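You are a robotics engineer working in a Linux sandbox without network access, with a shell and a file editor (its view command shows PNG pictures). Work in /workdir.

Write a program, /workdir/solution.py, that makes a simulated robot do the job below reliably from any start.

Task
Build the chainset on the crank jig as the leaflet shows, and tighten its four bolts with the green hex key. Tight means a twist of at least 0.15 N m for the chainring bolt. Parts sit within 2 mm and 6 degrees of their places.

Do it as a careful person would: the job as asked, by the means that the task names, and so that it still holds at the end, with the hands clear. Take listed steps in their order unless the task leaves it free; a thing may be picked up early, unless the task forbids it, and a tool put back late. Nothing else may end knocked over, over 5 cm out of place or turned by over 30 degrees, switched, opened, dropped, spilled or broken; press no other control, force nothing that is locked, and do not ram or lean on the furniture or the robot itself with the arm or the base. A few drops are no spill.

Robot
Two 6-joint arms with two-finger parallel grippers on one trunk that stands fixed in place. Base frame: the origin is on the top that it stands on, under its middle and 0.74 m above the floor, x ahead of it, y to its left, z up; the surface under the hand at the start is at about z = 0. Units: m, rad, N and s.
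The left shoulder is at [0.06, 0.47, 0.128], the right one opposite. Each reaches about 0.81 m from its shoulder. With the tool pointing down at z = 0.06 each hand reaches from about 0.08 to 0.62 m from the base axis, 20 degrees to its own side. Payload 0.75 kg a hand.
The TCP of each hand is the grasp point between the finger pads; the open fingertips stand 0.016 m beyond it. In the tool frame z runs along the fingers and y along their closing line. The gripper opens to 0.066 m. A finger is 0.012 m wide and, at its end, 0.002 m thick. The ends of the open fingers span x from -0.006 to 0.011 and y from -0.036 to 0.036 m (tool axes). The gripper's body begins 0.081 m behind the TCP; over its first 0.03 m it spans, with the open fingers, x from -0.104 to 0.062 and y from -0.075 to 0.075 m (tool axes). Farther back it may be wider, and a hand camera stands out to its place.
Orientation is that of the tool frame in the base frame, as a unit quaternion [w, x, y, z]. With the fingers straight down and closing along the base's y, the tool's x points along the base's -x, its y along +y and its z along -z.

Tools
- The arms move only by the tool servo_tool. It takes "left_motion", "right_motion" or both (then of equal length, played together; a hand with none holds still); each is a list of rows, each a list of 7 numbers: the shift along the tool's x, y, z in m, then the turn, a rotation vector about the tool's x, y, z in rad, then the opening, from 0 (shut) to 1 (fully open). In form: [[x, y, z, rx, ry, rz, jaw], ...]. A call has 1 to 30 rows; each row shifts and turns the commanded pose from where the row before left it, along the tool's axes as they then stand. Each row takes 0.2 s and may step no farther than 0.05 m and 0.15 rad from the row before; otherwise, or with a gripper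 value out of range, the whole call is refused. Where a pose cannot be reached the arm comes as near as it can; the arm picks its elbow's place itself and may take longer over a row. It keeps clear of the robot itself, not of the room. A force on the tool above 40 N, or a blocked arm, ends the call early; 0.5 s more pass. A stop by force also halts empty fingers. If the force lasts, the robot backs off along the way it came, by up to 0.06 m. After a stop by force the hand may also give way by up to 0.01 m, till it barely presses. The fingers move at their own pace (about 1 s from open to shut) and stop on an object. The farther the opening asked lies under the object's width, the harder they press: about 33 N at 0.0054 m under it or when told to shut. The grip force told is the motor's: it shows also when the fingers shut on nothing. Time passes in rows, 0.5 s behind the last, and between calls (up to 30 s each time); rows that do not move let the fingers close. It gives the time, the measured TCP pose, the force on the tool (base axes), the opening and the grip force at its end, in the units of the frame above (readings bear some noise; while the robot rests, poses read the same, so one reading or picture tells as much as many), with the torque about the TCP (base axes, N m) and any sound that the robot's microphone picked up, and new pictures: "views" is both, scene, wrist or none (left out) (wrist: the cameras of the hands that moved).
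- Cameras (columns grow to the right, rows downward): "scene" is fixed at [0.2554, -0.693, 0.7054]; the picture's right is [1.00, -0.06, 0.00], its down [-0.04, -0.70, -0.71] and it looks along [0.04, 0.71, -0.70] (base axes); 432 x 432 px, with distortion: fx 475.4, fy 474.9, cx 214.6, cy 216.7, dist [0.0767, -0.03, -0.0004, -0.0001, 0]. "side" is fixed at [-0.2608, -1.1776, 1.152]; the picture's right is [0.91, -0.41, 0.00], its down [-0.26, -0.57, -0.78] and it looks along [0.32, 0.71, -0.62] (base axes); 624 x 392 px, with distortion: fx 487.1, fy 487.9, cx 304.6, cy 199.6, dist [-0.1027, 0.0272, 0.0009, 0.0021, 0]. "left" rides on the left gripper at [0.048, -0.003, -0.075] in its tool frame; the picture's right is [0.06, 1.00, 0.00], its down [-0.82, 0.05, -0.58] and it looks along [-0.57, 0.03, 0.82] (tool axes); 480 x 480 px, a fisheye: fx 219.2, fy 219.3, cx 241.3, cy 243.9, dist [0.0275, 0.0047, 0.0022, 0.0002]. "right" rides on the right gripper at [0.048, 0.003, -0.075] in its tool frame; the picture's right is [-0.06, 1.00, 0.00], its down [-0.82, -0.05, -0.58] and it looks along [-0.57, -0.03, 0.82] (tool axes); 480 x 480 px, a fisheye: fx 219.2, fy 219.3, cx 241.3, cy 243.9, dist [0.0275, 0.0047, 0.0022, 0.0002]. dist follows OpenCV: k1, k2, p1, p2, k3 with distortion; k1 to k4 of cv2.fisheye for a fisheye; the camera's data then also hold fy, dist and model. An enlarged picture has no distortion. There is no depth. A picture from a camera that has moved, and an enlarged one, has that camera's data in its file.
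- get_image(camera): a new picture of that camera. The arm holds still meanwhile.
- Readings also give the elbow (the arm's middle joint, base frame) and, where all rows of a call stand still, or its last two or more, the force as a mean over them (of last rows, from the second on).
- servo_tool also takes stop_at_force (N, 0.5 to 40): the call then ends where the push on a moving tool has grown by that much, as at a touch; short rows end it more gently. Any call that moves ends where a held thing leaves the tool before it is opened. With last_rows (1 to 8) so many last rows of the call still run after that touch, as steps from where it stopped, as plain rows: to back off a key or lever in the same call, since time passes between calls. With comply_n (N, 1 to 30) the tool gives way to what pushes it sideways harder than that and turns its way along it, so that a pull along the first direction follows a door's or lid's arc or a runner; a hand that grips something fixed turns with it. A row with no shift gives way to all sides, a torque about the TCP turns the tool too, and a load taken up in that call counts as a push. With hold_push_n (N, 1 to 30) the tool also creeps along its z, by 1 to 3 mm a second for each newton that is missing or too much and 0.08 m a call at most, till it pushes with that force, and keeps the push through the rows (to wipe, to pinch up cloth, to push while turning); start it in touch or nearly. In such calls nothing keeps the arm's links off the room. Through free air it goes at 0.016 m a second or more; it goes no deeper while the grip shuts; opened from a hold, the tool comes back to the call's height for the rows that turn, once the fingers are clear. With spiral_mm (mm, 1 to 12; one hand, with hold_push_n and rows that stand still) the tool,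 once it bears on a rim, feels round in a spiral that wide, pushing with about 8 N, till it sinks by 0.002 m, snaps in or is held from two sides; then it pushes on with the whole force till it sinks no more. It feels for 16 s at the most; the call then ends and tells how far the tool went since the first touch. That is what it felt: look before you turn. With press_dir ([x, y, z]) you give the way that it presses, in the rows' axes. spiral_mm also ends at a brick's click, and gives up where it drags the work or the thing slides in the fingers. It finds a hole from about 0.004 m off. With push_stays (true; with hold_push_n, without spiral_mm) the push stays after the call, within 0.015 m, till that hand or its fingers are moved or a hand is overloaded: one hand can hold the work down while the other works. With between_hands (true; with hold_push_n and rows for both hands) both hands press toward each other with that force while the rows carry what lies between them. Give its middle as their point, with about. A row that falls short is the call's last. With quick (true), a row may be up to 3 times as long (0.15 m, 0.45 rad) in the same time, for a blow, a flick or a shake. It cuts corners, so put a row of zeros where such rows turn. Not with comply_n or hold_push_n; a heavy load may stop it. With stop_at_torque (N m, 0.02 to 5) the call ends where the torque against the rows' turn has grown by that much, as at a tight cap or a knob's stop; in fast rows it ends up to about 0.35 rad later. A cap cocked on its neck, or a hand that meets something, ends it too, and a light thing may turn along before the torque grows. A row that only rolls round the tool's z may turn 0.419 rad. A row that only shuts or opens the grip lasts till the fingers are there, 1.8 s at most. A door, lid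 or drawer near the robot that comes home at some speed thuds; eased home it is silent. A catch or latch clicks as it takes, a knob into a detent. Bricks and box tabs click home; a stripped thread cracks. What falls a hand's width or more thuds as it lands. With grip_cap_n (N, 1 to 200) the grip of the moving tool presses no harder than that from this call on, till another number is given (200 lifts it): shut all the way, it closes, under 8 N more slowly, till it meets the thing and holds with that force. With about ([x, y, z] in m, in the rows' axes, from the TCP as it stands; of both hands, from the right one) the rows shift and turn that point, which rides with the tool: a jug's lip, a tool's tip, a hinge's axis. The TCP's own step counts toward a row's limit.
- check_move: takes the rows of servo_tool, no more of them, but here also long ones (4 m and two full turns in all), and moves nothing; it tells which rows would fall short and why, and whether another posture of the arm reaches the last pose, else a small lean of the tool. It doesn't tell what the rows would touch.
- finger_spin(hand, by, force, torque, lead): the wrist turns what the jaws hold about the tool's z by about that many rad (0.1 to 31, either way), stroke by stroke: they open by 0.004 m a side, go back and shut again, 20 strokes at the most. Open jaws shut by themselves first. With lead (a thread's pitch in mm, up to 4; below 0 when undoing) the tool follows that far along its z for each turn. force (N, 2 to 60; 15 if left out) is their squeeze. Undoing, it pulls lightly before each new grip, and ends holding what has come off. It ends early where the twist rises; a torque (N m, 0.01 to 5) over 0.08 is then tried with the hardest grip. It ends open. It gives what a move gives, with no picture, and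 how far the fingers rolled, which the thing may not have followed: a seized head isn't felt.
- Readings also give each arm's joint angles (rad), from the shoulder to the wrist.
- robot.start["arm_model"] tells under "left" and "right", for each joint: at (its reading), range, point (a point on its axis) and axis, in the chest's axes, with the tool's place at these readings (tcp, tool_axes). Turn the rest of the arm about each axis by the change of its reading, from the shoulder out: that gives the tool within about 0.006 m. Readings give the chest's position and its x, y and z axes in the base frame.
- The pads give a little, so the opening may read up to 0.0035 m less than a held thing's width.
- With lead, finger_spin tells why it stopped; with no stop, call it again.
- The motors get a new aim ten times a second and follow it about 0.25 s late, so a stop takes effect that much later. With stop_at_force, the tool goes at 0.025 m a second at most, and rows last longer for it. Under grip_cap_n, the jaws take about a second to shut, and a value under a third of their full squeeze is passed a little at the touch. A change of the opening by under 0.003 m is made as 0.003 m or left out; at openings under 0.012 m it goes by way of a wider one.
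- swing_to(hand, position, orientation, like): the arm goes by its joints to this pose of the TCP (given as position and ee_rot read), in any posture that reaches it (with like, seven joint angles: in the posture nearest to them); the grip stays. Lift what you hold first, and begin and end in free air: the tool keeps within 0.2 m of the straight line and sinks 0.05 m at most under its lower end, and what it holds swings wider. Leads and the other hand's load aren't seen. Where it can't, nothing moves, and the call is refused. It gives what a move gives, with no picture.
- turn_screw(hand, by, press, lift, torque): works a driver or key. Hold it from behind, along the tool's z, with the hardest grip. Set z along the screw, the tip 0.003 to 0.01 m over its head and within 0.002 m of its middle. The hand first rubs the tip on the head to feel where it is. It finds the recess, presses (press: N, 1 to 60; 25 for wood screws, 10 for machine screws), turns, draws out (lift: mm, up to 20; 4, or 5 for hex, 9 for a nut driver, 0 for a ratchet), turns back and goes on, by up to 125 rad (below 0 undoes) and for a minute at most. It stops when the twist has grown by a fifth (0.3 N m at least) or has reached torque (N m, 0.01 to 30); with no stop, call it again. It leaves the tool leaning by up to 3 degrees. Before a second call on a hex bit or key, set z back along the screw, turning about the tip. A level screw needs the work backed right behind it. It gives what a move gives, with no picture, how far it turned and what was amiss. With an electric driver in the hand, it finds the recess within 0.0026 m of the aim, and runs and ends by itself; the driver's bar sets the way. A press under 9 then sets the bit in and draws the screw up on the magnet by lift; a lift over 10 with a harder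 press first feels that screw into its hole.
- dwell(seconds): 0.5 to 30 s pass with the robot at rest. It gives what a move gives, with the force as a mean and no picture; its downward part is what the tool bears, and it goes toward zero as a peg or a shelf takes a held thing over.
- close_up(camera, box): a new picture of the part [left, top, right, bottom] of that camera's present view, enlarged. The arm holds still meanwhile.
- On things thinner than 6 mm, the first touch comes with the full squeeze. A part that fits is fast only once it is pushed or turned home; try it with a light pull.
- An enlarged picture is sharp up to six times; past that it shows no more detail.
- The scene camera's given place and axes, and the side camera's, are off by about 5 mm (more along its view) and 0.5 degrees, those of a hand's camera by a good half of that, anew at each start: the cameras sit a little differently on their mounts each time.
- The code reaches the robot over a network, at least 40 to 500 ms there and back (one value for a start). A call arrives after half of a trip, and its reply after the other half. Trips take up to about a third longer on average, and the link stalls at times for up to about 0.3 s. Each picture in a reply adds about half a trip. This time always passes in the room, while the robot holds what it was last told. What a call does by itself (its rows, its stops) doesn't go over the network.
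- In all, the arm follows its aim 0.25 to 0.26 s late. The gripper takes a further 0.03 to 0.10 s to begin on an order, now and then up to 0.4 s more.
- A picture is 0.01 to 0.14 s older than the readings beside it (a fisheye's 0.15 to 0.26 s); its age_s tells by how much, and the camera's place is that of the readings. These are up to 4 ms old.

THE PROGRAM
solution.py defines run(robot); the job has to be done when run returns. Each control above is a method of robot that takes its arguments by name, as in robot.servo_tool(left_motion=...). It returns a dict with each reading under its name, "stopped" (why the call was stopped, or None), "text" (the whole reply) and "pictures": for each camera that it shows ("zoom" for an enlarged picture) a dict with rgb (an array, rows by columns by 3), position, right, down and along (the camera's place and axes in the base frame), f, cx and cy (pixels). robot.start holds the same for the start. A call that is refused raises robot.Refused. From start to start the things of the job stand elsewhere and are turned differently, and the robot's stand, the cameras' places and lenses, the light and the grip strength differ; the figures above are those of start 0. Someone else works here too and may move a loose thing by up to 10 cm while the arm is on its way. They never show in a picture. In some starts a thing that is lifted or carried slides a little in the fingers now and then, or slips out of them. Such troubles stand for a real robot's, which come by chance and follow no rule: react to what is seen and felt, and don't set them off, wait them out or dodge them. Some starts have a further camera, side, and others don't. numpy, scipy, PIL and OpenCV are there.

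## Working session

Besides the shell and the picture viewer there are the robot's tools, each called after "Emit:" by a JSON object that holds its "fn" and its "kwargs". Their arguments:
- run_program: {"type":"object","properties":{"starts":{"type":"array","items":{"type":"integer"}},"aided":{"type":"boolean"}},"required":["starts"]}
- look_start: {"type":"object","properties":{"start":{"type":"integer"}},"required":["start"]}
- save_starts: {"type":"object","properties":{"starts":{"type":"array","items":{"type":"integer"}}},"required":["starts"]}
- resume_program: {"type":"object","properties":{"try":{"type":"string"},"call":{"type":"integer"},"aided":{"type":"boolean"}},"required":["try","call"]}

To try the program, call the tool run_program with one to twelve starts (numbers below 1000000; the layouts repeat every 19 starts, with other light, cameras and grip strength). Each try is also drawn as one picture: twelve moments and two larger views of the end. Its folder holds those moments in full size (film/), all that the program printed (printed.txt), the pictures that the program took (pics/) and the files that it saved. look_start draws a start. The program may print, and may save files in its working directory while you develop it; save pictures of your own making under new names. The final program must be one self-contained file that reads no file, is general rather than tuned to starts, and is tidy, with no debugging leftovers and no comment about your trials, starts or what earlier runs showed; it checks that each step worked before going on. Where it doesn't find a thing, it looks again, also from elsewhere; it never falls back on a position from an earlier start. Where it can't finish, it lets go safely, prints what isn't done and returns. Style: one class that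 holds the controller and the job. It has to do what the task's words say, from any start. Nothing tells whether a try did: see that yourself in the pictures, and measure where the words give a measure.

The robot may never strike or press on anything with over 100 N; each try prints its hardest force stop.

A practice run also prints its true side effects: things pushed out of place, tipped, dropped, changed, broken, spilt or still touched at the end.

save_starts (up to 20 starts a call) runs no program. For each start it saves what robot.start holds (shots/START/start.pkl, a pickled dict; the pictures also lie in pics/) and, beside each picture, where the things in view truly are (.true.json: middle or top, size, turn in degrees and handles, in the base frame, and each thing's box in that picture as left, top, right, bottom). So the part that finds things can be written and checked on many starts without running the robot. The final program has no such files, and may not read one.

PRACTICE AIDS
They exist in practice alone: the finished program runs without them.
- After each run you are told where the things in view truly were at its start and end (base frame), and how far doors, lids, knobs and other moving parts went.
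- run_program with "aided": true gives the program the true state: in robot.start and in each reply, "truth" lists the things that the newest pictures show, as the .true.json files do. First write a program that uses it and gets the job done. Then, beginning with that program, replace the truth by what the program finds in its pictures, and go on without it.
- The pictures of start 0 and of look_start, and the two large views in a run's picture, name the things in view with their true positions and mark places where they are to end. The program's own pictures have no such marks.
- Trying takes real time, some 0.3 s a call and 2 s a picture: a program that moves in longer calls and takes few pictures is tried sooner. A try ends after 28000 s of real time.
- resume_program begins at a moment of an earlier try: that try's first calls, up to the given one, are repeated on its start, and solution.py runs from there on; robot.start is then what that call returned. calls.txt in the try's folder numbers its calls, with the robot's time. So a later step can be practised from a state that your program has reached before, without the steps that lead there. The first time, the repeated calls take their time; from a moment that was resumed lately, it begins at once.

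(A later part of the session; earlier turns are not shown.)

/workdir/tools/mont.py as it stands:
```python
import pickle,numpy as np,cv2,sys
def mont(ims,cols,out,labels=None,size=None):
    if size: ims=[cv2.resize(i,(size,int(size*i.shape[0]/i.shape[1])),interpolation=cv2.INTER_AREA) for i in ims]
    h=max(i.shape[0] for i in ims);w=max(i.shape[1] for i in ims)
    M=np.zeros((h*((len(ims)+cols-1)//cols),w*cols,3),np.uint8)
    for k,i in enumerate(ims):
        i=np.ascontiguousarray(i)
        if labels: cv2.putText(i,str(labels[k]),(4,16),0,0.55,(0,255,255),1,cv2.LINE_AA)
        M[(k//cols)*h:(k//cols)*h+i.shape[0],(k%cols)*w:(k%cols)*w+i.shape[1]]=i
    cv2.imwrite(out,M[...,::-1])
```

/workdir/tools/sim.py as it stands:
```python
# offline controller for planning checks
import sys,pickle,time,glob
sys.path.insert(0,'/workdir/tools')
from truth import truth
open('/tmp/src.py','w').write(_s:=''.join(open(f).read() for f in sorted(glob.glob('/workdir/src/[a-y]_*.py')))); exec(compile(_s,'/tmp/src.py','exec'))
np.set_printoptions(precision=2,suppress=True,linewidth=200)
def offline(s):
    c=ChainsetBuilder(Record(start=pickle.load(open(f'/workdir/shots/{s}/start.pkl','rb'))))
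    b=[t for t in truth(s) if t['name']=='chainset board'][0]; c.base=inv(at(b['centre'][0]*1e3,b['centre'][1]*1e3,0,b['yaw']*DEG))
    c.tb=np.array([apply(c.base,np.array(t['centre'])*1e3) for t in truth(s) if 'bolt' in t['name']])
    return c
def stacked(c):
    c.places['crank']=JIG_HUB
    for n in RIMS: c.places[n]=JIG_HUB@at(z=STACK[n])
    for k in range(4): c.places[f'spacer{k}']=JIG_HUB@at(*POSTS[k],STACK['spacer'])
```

```bash
cd /workdir && for f in d3a d4 e4 e5; do echo "--- $f"; cat /tmp/$f.py; done; cat tools/log.py; cat tools/rep.py; cat tools/exp_all.py
```

```text
--- d3a
exec(open('/tmp/dsl.py').read())
R={**pickle.load(open('/tmp/cand0.pkl','rb')),**pickle.load(open('/tmp/cand1.pkl','rb'))}
R={i:C for i,C in R.items() if C}
import collections
G=collections.defaultdict(list)
for i in R: G[(DS[i]['run'],*np.rint(DS[i]['true'][0][:2]/6))].append(i)
for key,I in G.items():
    t=DS[I[0]]['true'][2]; A=[max(R[i],key=lambda c:c['s']+c['f']) for i in I]; V=np.array([unit(c['q'][:2,2])*(c['k']<2) for c in A]); w=np.array([(c['s']+c['f'])**4 for c in A])
    near=(V@V.T>.9); j=np.argmax(near@w); d=unit((near[j]*w)@V); ax=np.r_[d*np.sin(t*DEG),np.cos(t*DEG)]
    for i in I:
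        DS[i]['ax']=ax
        for c in R[i]: c['e']=np.arccos(np.clip(ax@c['q'][:3,2],-1,1))/DEG
--- d4
exec(open('/tmp/dsl.py').read())
R={**pickle.load(open('/tmp/cand0.pkl','rb')),**pickle.load(open('/tmp/cand1.pkl','rb'))}
R={i:C for i,C in R.items() if C}
import collections
G=collections.defaultdict(list)
for i in R: G[(DS[i]['run'],*np.rint(DS[i]['true'][0][:2]/6))].append(i)
for key,I in G.items():
    t=DS[I[0]]['true'][2]; A=[max(R[i],key=lambda c:c['s']+c['f']) for i in I]; V=np.array([unit(c['q'][:2,2])*(c['k']<2) for c in A]); w=np.array([(c['s']+c['f'])**4 for c in A])
    near=(V@V.T>.9); j=np.argmax(near@w); d=unit((near[j]*w)@V); ax=np.r_[d*np.sin(t*DEG),np.cos(t*DEG)]
    for i in I:
        DS[i]['ax']=ax
        for c in R[i]: c['e']=np.arccos(np.clip(ax@c['q'][:3,2],-1,1))/DEG
print(len(R),'has good',sum(min(c['e'] for c in C)<12 for C in R.values()))
def ev(tag,f):
    b={i:max(C,key=f) for i,C in R.items() if min(c['e'] for c in C)<12}
    print(tag,'wrong',sum(c['e']>12 for c in b.values()),'of which true 71/180:',sum(c['e']>12 and abs(DS[i]['true'][2]-90)>9 for i,c in b.items()),'/',sum(abs(DS[i]['true'][2]-90)>9 for i in b),'flipped',sum(c['e']>40 for c in b.values()))
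ev('sweep',lambda c:c['s']); ev('fit',lambda c:c['f']); ev('mean',lambda c:c['s']+c['f'])
for p in (.3,.5,.7,1): ev(f'mean n^{p}',lambda c:(c['s']+c['f'])*c['n']**p); ev(f'sweep n^{p}',lambda c:c['s']*c['n']**p)
for p in (0,.3,.5):
  for w in (.95,.9): ev(f'mean n^{p} w{w}',lambda c:(c['s']+c['f'])*c['n']**p*(w if c['k'] else 1)); ev(f'sweep n^{p} w{w}',lambda c:c['s']*c['n']**p*(w if c['k'] else 1))
--- e4
exec(open('/workdir/tools/ed.py').read())
sub(G,'''        aims, turned_at, way = [], arm.joints, np.zeros(6)
''','''        if not passable(path):
            raise RuntimeError(f'the {arm.side} arm cannot reach a pose on its way')
        aims, turned_at, way = [], arm.joints, np.zeros(6)
''')
sub(G,'''                return joints
        raise RuntimeError(f'the {arm.side} arm cannot reach a pose on its way')
''','''                return joints
        return None
''')
sub(G,'''drawn toward the shoulder if it lies too far."""''','''drawn toward the shoulder if it lies too far; or None."""''')
sub(G,'''    def travel(self, arm, goal):
        """Takes the tool and its load to a pose in free air, over all that stands between and round the mast."""
        start, end = self.tool(arm), self.within_reach(arm, goal)
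''','''    def route(self, arm, goal):
        """A path for the tool and its load to a pose in free air, over all that stands between and round the mast."""
        start, end = self.tool(arm), self.within_reach(arm, goal)
        if end is None:
            return [None]
''')
cut(G,"        poses = min(routes, key=","    def upright",'''        for _, poses in sorted(routes, key=lambda route: route[0]):
            path = self.line(arm, start, poses[0], 15) + [self.within_reach(arm, pose) for pose in poses[1:]]
            path += self.line(arm, poses[-1], self.tool(arm, end), 15)
            if passable(path):
                break
        return path

    def travel(self, arm, goal):
        self.steer(arm, self.route(arm, goal))

''')
sub(D,"def lead(joints",'''def passable(path):
    return all(joints is not None for joints in path)


def lead(joints''')
cut(G,"            if self.ease(arm, pose) > 0.08 and all(","                self.park(self.other(arm))",'''            if (self.strain(arm, pose, 0) < np.inf and headroom(heights, apply(pose, points)) > 18
                    and headroom(heights, apply(at(y=-25) @ pose, points)) > 18 and passable(self.route(arm, pose))):
''')
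cut(H,"    def strain(","    def picks",'''    def strain(self, arm, tool, rise):
        """A cost for how hard a pose, and one above it, is to reach, and for how near the arm comes to the mast."""
        joints = self.joints_for(arm, tool) if tool[2, 2] < 0.3 else None
        ease = leeway(arm.side, joints)
        if ease > 0.07 and rise:
            ease = min(ease, self.ease(arm, at(z=rise) @ tool) + 0.05)
        if ease > 0.07:
            forearm = np.linspace(SHOULDER[arm.side], apply(inv(self.base) @ tool, -HAND * EZ), 20)
            ease = min(ease, (norm(forearm[:, :2]).min() - 95) / 100)
        return 6 * max(0, 0.4 - ease) + 0.05 * abs(joints[5]) if ease > 0.07 else np.inf

''')
cut(B,"        found = [(apply(pose, (0, 0, BOLT_SHANK + BOLT_HEAD / 2))","    if kind == 'crank':",'''        found = [(apply(pose, (0, 0, BOLT_SHANK + up)), way, 13, (5, 3.5), cost)
                 for up, cost in ((4, 0), (0.5, 1.2))[:1 if upright else 2] for way in ways]
        return found + ([] if upright else [(apply(pose, (0, 0, 9)) + aside * unit(ways[0]), pose[:3, 2], 18, (4, 2),
                                             1.5 + abs(aside) / 4) for aside in (0, 2.5, -2.5)])
''')
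--- e5
exec(open('/workdir/tools/ed.py').read())
cut(D,"    return {margin: cv2.dilate(","def height_at",'''    heights = np.maximum(heights, drawn)
    return {margin: (cv2.erode if margin < 0 else cv2.dilate)(
        heights, cv2.getStructuringElement(cv2.MORPH_ELLIPSE, (2 * abs(margin) + 1,) * 2)) for margin in (-3, 0, 2, 4, 10)}


''')
cut(D,"def crowding(",None,'''def crowding(ground, tool, fingers):
    """A cost for how near the hand comes to other things; infinite where it would do more than brush them."""
    body, points = headroom(ground[10], apply(tool, HAND_POINTS)), apply(tool, fingers)
    if body < 5 or min(headroom(ground[-3], points), headroom(ground[0], points[fingers[:, 2] == TIP_Z])) < -0.5:
        return np.inf
    return max(0, 15 - body) / 10 + sum(cost for margin, cost in ((0, 6), (2, 1.5), (4, 0.5))
                                        if headroom(ground[margin], points) < -0.5)


''')
cut(H,"        elif name not in self.seated:\n","        return name in self.seated",'''        elif name in BOLTS and norm(apply(inv(seats[0][0]) @ self.places[name], [(0, 0, 0), (0, 0, 18)])[:, :2]).max() < 4:
            self.places[name] = self.places[name] if name in self.seated else seats[0][0]
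            self.seated.add(name)
        elif name not in self.seated:
            ground = self.ground([name])
            self.take(self.plan(name, seats, 4 if name in BOLTS else 7)
                      or self.plan(name, [*seats, *self.stopovers(name, seats, ground)])
                      or next(iter(self.picks(name, ground)), None))
''')
sub(I,'''            if tools['left'][:3, 0] @ tools['right'][:3, 3] > 5:
''','''            if taker is right:
                cost += self.placing(right, inv(tool), width, seats_of('key'), [0], ground).cost
            if tools['left'][:3, 0] @ tools['right'][:3, 3] > 5:
''')
sub(I,"        options, home = [], bearing(","        options, ground, home = [], self.ground(), bearing(")
cut(I,"    def find_bolts" if "def find_bolts" in open(I).read() else "    def put_key_back",None,open(I).read()[open(I).read().index("    def put_key_back"):])
cut(J,"    def find_bolts","    def check_work",'''    def find_bolts(self):
        """Looks for the bolts; one that is hidden as yet is looked for again when its turn comes."""
        self.search([name for name in BOLTS if name not in self.places])
        return True

''')
sub(F,"def search(self, names, centre, spread):","def search(self, names):")
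sub(F,'''till it has found these parts of one kind."""
        missing, heights = list(names), terrain(self.bench())[0]
''','''for these parts of one kind; true if it finds all."""
        missing, heights = list(names), terrain(self.bench())[0]
        centre, spread = (self.lost[names[0]], 50) if names[0] in self.lost else (RACK, 220)
''')
sub(F,'''                    return
        raise RuntimeError(f'{" and ".join(missing)} cannot be found')
''','''                    return True
        return False
''')
sub(F,"shown = in_picture(view, apply(back, points)) & (points[..., 2] < 80) & (points[..., 1] < LEAFLET_FOOT)","shown = in_picture(view, apply(back, points)) & self.at_hand(points)")
sub(F,"        unseen = (1 + (norm(cells - centre) / spread) ** 2 / 4) ** -2\n        unseen *= (cells[..., 2] < 74) & (cells[..., 1] > -300) & (cells[..., 1] < LEAFLET_FOOT)\n",
"        unseen = self.at_hand(cells) * (1 + (norm(cells - centre) / spread) ** 2 / 4) ** -2\n")
sub(F,"    def in_sight(",'''    def at_hand(self, points):
        """Which points lie on the part of the bench from which things can be taken."""
        feet = np.min([norm(points[..., :2] - self.foot(arm)[:2, 3]) for arm in self.arms.values()], 0)
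        ahead = apply(inv(self.base), points)[..., 0]
        return (points[..., 2] < 76) & (points[..., 1] < LEAFLET_FOOT) & (ahead > 30) & (feet > 112)

    def in_sight(''')
cut(H,"            seat = seats[0][0]\n            if norm(self.lost","        elif name in BOLTS and",'''            middle = apply(seat, MIDDLES[kind_of(name)])
            if norm(self.lost.get(name, RACK) - middle) < fit.entry + 25:
                self.check_seat(self.hover(middle, 230), name, seat)
            if name not in self.places and not self.search([name]):
                raise RuntimeError(f'{name} cannot be found')
''')
sub(H,"        holder, fit = next((arm for arm in self.arms.values() if arm.held == name), None), FITS[kind_of(name)]\n","        holder, fit, seat = self.holder(name), FITS[kind_of(name)], seats[0][0]\n")
sub(H,"inv(seats[0][0]) @ self.places","inv(seat) @ self.places")
sub(H,"else seats[0][0]\n","else seat\n")
sub(E,"    def foot(",'''    def holder(self, name):
        return next((arm for arm in self.arms.values() if arm.held == name), None)

    def foot(''')
cut(I,"        holder, ground = next(","    def check_height",'''        ground, seats = self.built(name), seats_of('bolt', BOLTS[name])
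        if self.holder(name):
            return self.lay_down(self.holder(name), self.stopovers(name, seats, ground))
        if name not in self.places:
            return not (name in self.lost and self.search([name]))
        now, then = ([pick.cost for pick in self.picks(name, g)] + [np.inf] for g in (self.ground([name]), ground))
        return then[0] <= max(now[0], 1.5) or self.take(self.plan(name, self.stopovers(name, seats, ground)))

''')
# ---- development logging (not part of the final program)
import pickle, time, traceback, sys, os
np.set_printoptions(precision=2, suppress=True, linewidth=200)
LOG, CALLS, LINES, OWNER, DEPTH, CHUNK, CLOCK = [], [0], [], [], [0], [0], [0.0]
D6 = np.repeat([1, 1 / DEG], 3)
def state_of(c, skip):
    state = {k: v for k, v in vars(c).items() if k not in skip}; keep = [(a.lens.rgb, a.lens.slopes) for a in c.arms.values()]
    for a in c.arms.values(): a.lens.rgb = a.lens.slopes = None
    out = pickle.dumps((CALLS[0], state))
    for a, k in zip(c.arms.values(), keep): a.lens.rgb, a.lens.slopes = k
    return out
_note = ChainsetBuilder.note
def note(self, r): OWNER[:] = [self]; return _note(self, r)
ChainsetBuilder.note = note
def short(x):
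    if isinstance(x, (float, np.floating)): return '%.2f' % x
    if isinstance(x, np.ndarray) and x.shape == (4, 4):
        return '<%.1f %.1f %.1f y%.0f t%.1f>' % (*x[:3, 3], bearing(x[:, 0] if abs(x[2, 2]) > .7 else x[:, 2]) / DEG, np.arccos(np.clip(x[2, 2], -1, 1)) / DEG)
    if isinstance(x, Record):
        if hasattr(x, 'side'): return x.side
        if hasattr(x, 'rgb'): return 'pic%d' % x.n
        if hasattr(x, 'number'): return 'pick(%s %s cost %.2f w%.0f gap%.1f tool%s)' % (x.arm.side, x.name, x.cost, x.width, x.gap, short(x.tool))
        if hasattr(x, 'seat'): return 'place(%.2f %s drop %s)' % (x.cost, short(x.seat), x.drop)
    if isinstance(x, dict): return '{}'
    if isinstance(x, np.ndarray) and x.size > 12: return 'arr'
    if isinstance(x, (list, tuple)): return '(' + ' '.join(short(v) for v in x[:(6 if len(x) <= 6 and not (x and isinstance(x[0], tuple)) else 1)]) + (' ..%d' % len(x) if len(x) > 6 else '') + ')'
    return str(x)
def say(*a):
    LINES.append(f'[{CALLS[0]} {CLOCK[0]:.0f}s] ' + ' ' * DEPTH[0] + ' '.join(short(x) for x in a))
def callers(n=4):
    f = sys._getframe(2); out = []
    while f and len(out) < n:
        if f.f_code.co_name not in ('<listcomp>', '<genexpr>', 'call', 'wrapped'): out.append(f.f_code.co_name)
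        f = f.f_back
    return '<'.join(out)
class Spy:
    def __init__(s, robot): s.robot = robot; s.start = robot.start; s.Refused = robot.Refused; s.last = robot.start
    def __getattr__(s, name):
        def call(**kw):
            r = getattr(s.robot, name)(**kw); CALLS[0] += 1
            e = dict(kind=name, n=CALLS[0], by=callers(6), kw={k: v for k, v in kw.items() if 'motion' not in k}, r={k: v for k, v in r.items() if k != 'pictures'})
            for k, p in (r.get('pictures') or {}).items():
                if OWNER: e['state'] = state_of(OWNER[0], ('robot', 'sightings'))
                p['n'] = CALLS[0]
                e['pic'] = {**p, 'rgb': cv2.imencode('.jpg', np.asarray(p['rgb'])[..., ::-1], [1, 96, cv2.IMWRITE_JPEG_SAMPLING_FACTOR, cv2.IMWRITE_JPEG_SAMPLING_FACTOR_444])[1]}
            if 'left_position' in r: s.last = r
            CLOCK[0] = r.get('clock', CLOCK[0])
            if r.get('stopped'): say('HALT', name, r['stopped'], e['by'])
            LOG.append(e)
            if len(LOG) > 600: dump()
            return r
        return call
_view_of, _match = view_of, match
def view_of(p):
    v = _view_of(p); v.n = p.get('n', 0); return v
def match(view, pieces, screens, pivot, prior, *a, **k):
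    m = _match(view, pieces, screens, pivot, prior, *a, **k)
    slim = lambda ps: [(p.name, p.pose, getattr(p.shape, 'opening', None)) for p in ps]
    LOG.append(dict(kind='match', n=view.n, by=callers(), pieces=slim(pieces), screens=slim(screens), pivot=pivot, prior=prior, m=vars(m)))
    say('~match', view.n, callers(1), pieces[0].name if len(pieces) == 1 else len(pieces), 'score', float(m.score), 'n', m.count, 'strain', float(m.strain), m.step * D6)
    return m
_shade = finger_shade
def finger_shade(opening, *a):
    p = _shade(opening, *a); p.shape.opening = opening; return p
def traced(name, after=None):
    f = getattr(ChainsetBuilder, name)
    def wrapped(self, *a, **k):
        n0, t0 = CALLS[0], time.process_time()
        if after is None: say('>' + name, *a, *k.values())
        DEPTH[0] += 1
        try: out = f(self, *a, **k)
        except RuntimeError as e:
            if not hasattr(e, 'told'): e.told = 1; say('MISHAP', e, 'in', name)
            raise
        finally: DEPTH[0] -= 1
        if after is None and out is not None: say('=' + name, out)
        elif after is True: say(name, *a, *k.values(), '->', out, '(cpu %.1f)' % (time.process_time() - t0))
        elif after: after(self, out, CALLS[0] - n0, *a, **k)
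        return out
    setattr(ChainsetBuilder, name, wrapped)
for n in 'search take approach thread fit_on lay_down let_go recover hand_over start_bolt tighten clear_away'.split(): traced(n)
for n in 'plan identify measure check_seat check_load check_height hover find_board travel'.split(): traced(n, True)
traced('stand_by', lambda s, out, n, arm, p: say('stand_by', arm, arm.watching, s.camera(arm)[:3, 3] - p))
traced('measure_grip', lambda s, out, n, arm, w, v: say('grip', w.side, arm.held, six_of(arm.grip) * D6))
traced('twist', lambda s, out, n, arm, by, *a: say('twist', by, 'torque', arm.torque, 'roll', arm.joints[5], s.tool(arm)))
traced('settle', lambda s, out, n, arm, goal, point, *a, **k: say('settle', arm.side, out, n, apply(s.tool(arm), point) - apply(goal, point)))
traced('sink', lambda s, out, n, arm, goal, *a, **k: say('sink', arm.side, n, (s.tool(arm) - goal)[:3, 3], 'F', s.robot.last[arm.side + '_contact_force']))
traced('set_jaw', lambda s, out, n, arm, o: say('jaw', arm.side, o, '->', arm.opening, 'F', s.robot.last[arm.side + '_grip_force']))
_steer = ChainsetBuilder.steer
def steer(self, arm, path, rest=1, free=True, **k):
    q0, d0 = arm.joints, arm.droop
    _steer(self, arm, path, rest, free, **k)
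    LOG.append(dict(kind='steer', n=CALLS[0], side=arm.side, by=callers(1), q0=q0, goal=path[-1], q=arm.joints, aim=backward(arm.side, arm.command), droop=d0, lag=arm.lag, free=free, held=arm.held, len=len(path)))
ChainsetBuilder.steer = steer
def checkpoint(c, tag):
    open(f'ck_{CALLS[0]:04d}.pkl', 'wb').write(state_of(c, ('robot',))); say('CHECKPOINT', tag)
_persist = ChainsetBuilder.persist
def persist(self, step, *args):
    self.step_no = getattr(self, 'step_no', -1) + 1
    checkpoint(self, '%d %s' % (self.step_no, ([s[0] for s in self.steps()] + ['end'] * 9)[self.step_no])); return _persist(self, step, *args)
ChainsetBuilder.persist = persist
def restore(robot, pattern):
    import glob
    off = lambda state: max(np.abs(a.joints - read_joints(robot.start, h)).max() for h, a in state['arms'].items())
    f, (n, state) = min([(f, pickle.load(open(f, 'rb'))) for f in glob.glob(pattern)], key=lambda t: off(t[1][1]))
    c = ChainsetBuilder.__new__(ChainsetBuilder); vars(c).update(state); c.robot = robot; CALLS[0] = n; say('RESTORED', f, 1e3 * off(state))
    c.note(robot.start); return c
def carry_on(c, count=99):
    first = c.step_no; c.step_no -= 1
    try:
        for s in c.steps()[first:first + count]: c.persist(*s[1:])
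    finally: c.persist(c.stand_clear)
def dump():
    pickle.dump(LOG, open('log%02d.pkl' % CHUNK[0], 'wb')); CHUNK[0] += 1; LOG.clear(); open('trace.txt', 'w').write('\n'.join(LINES) + '\n')
def run(robot):
    t0 = time.time()
    try: body(Spy(robot))
    except Exception: traceback.print_exc(limit=-3); LINES.append(traceback.format_exc())
    dump(); print('real %.0f cpu %.0f mishaps %d' % (time.time() - t0, time.process_time(), sum('MISHAP' in l for l in LINES)))
# replays controller states stored beside the pictures of a run
exec(open('/workdir/tools/sim.py').read())
from mont import mont
def load(run): return [l for f in sorted(glob.glob(f'/workdir/runs/{run}/log*.pkl')) for l in pickle.load(open(f,'rb'))]
def pic_view(l): return view_of({**l['pic'],'rgb':np.ascontiguousarray(cv2.imdecode(l['pic']['rgb'],1)[...,::-1])})
def state(l):
    c=ChainsetBuilder.__new__(ChainsetBuilder); vars(c).update(pickle.loads(l['state'])[1]); c.sightings=[]; return c,c.arms[l['kw']['camera']]
def bolts_of(s):
    T=truth(s%19); b=[t for t in T if t['name']=='chainset board'][0]; B=inv(at(b['centre'][0]*1e3,b['centre'][1]*1e3,0,b['yaw']*DEG))
    return [(apply(B,np.array(t['centre'])*1e3),t['yaw']-b['yaw'],t['tilt']) for t in T if 'bolt' in t['name']]
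def overlay(view,pieces,screens=[],scale=2,color=(0,255,0),im=None):
    s=seen_edges(view,pieces,screens)
    if im is None: im=cv2.resize(view.rgb,None,fx=scale,fy=scale,interpolation=cv2.INTER_CUBIC)
    for u in (project(view,s[:,:3])+.5)*scale-.5: cv2.circle(im,tuple(np.rint(u*16).astype(int)),int(10*scale//2+4),color,-1,cv2.LINE_AA,4)
    return im
def sheet(ims,c,name='ov'):
    ims=list(ims)
    while len(ims)%c: ims.append(np.zeros_like(ims[0]))
    cv2.imwrite(f'/workdir/pics/{name}.png',np.vstack([np.hstack(ims[i:i+c]) for i in range(0,len(ims),c)])[...,::-1])
def label(im,t,s=.45):
    im=np.ascontiguousarray(im); cv2.putText(im,t,(3,14),0,s,(0,0,0),3,cv2.LINE_AA); cv2.putText(im,t,(3,14),0,s,(255,255,0),1,cv2.LINE_AA); return im
def true_of(l,word):
    T=l['r'].get('truth') or []; b=[t for t in T if t['name']=='chainset board']
    if b: true_of.B=inv(at(b[0]['centre'][0]*1e3,b[0]['centre'][1]*1e3,0,b[0]['yaw']*DEG)); true_of.y=b[0]['yaw']
    return [(apply(true_of.B,np.array(t['centre'])*1e3),(t['yaw']-true_of.y+180)%360-180,t.get('tilt')) for t in T if word in t['name']]
def body(robot):
    ChainsetBuilder(robot).build()
```

```bash
cd /workdir && cat /tmp/d3.py; sed -n 1,110p src/a_geom.py; cat tools/ed.py
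```

```text
exec(open('/tmp/dsl.py').read())
R={**pickle.load(open('/tmp/cand0.pkl','rb')),**pickle.load(open('/tmp/cand1.pkl','rb'))}
R={i:C for i,C in R.items() if C}
print(len(R),'has good',sum(min(c['e'] for c in C)<12 for C in R.values()))
def ev(tag,f):
    b={i:max(C,key=f) for i,C in R.items() if min(c['e'] for c in C)<12}
    print(tag,'wrong',sum(c['e']>12 for c in b.values()),'of which true 71/180:',sum(c['e']>12 and abs(DS[i]['true'][2]-90)>9 for i,c in b.items()),'/',sum(abs(DS[i]['true'][2]-90)>9 for i in b),'flipped',sum(c['e']>40 for c in b.values()))
ev('sweep',lambda c:c['s']); ev('fit',lambda c:c['f']); ev('mean',lambda c:c['s']+c['f'])
for p in (.3,.5,.7,1): ev(f'mean n^{p}',lambda c:(c['s']+c['f'])*c['n']**p); ev(f'sweep n^{p}',lambda c:c['s']*c['n']**p)
for p in (0,.3,.5):
  for w in (.95,.9): ev(f'mean n^{p} w{w}',lambda c:(c['s']+c['f'])*c['n']**p*(w if c['k'] else 1)); ev(f'sweep n^{p} w{w}',lambda c:c['s']*c['n']**p*(w if c['k'] else 1))
import functools
import itertools
from types import SimpleNamespace as Record

import cv2
import numpy as np
from scipy.linalg import block_diag
from scipy.spatial import ConvexHull
from scipy.spatial.distance import cdist
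from scipy.spatial.transform import Rotation

# Lengths are in millimetres and angles in radians; a pose is a 4 x 4 matrix.
DEG = np.pi / 180
EX, EY, EZ = np.eye(3)


# ---------------------------------------------------------------- poses

def frame(shift=(0, 0, 0), turn=(0, 0, 0)):
    pose = np.eye(4)
    pose[:3, :3] = cv2.Rodrigues(np.array(turn, float))[0]
    pose[:3, 3] = shift
    return pose


def at(x=0.0, y=0.0, z=0.0, yaw=0.0):
    return frame((x, y, z), (0, 0, yaw))


def about(point, yaw):
    """A turn about the z axis through a point."""
    return at(*point, yaw) @ frame(np.negative(point))


def nudge(six):
    return frame(six[:3], six[3:])


def six_of(pose):
    return np.r_[pose[:3, 3], Rotation.from_matrix(pose[:3, :3]).as_rotvec()]


def inv(pose):
    back = np.eye(4)
    back[:3, :3] = pose[:3, :3].T
    back[:3, 3] = -pose[:3, :3].T @ pose[:3, 3]
    return back


def apply(pose, points):
    return np.asarray(points) @ pose[:3, :3].T + pose[:3, 3]


def norm(v, axis=-1):
    return np.linalg.norm(v, axis=axis)


def unit(v):
    return v / (norm(v)[..., None] + 1e-12)


def wrap(angle, period=2 * np.pi):
    return (angle + period / 2) % period - period / 2


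def apart(a, b, lever):
    """How far two poses differ, their turn counting as it moves the end of a lever."""
    return norm(six_of(inv(a) @ b) * np.repeat([1, lever], 3))


def bearing(vector):
    return np.arctan2(vector[1], vector[0])


def polar(radius, angle):
    return np.stack([radius * np.cos(angle), radius * np.sin(angle)], -1)


# ---------------------------------------------------------------- shapes

def circle(radius, centre=(0, 0), hole=False, corners=48):
    outline = polar(radius, np.linspace(0, 2 * np.pi, corners, endpoint=False)) + centre
    return outline[::-1] if hole else outline


def oblong(x0, x1, y0, y1):
    return np.array([[x0, y0], [x1, y0], [x1, y1], [x0, y1]], float)


def rounded(x0, x1, y0, y1, radius):
    corners = oblong(x0 + radius, x1 - radius, y0 + radius, y1 - radius)
    return np.vstack([c + polar(radius, (k - 2 + np.linspace(0, 1, 7)) * np.pi / 2) for k, c in enumerate(corners)])


def mirrored(half):
    """An outline that is alike on both sides of the x axis, from its upper corners."""
    return np.vstack([np.multiply(half, (1, -1)), half[::-1]])


def turned(outline, angle):
    return np.asarray(outline, float) @ at(yaw=angle)[:2, :2].T


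def prism(outlines, z0, z1, edges='top foot side', pitch=1.5, fillet=0.0, weight=1.0):
    """A solid between two heights; holes run clockwise. `edges` names those that pictures show."""
    corners = np.vstack(outlines)
    low, high = corners.min(0) - 0.5, corners.max(0) + 0.5
    cell = max(0.05, (high - low).max() / 1200)
    mask = np.zeros(np.ceil((high - low) / cell).astype(int)[::-1] + 1, np.uint8)
    cv2.fillPoly(mask, [np.round((o - low) / cell * 16).astype(np.int32) for o in outlines], 1, shift=4)
def sub(f,a,b,n=1):
    s=open(f).read(); assert s.count(a)>=1,(f,a); open(f,'w').write(s.replace(a,b) if n==0 else s.replace(a,b,n))
def cut(f,a,b,new):
    s=open(f).read(); i=s.index(a); j=s.index(b,i) if b else len(s); open(f,'w').write(s[:i]+new+s[j:])
A,B,C,D,E,F,G,H,I,J=[f'/workdir/src/{n}.py' for n in 'a_geom b_parts c_vision d_arm e_core f_look g_move h_handle i_bolts j_job'.split()]
```

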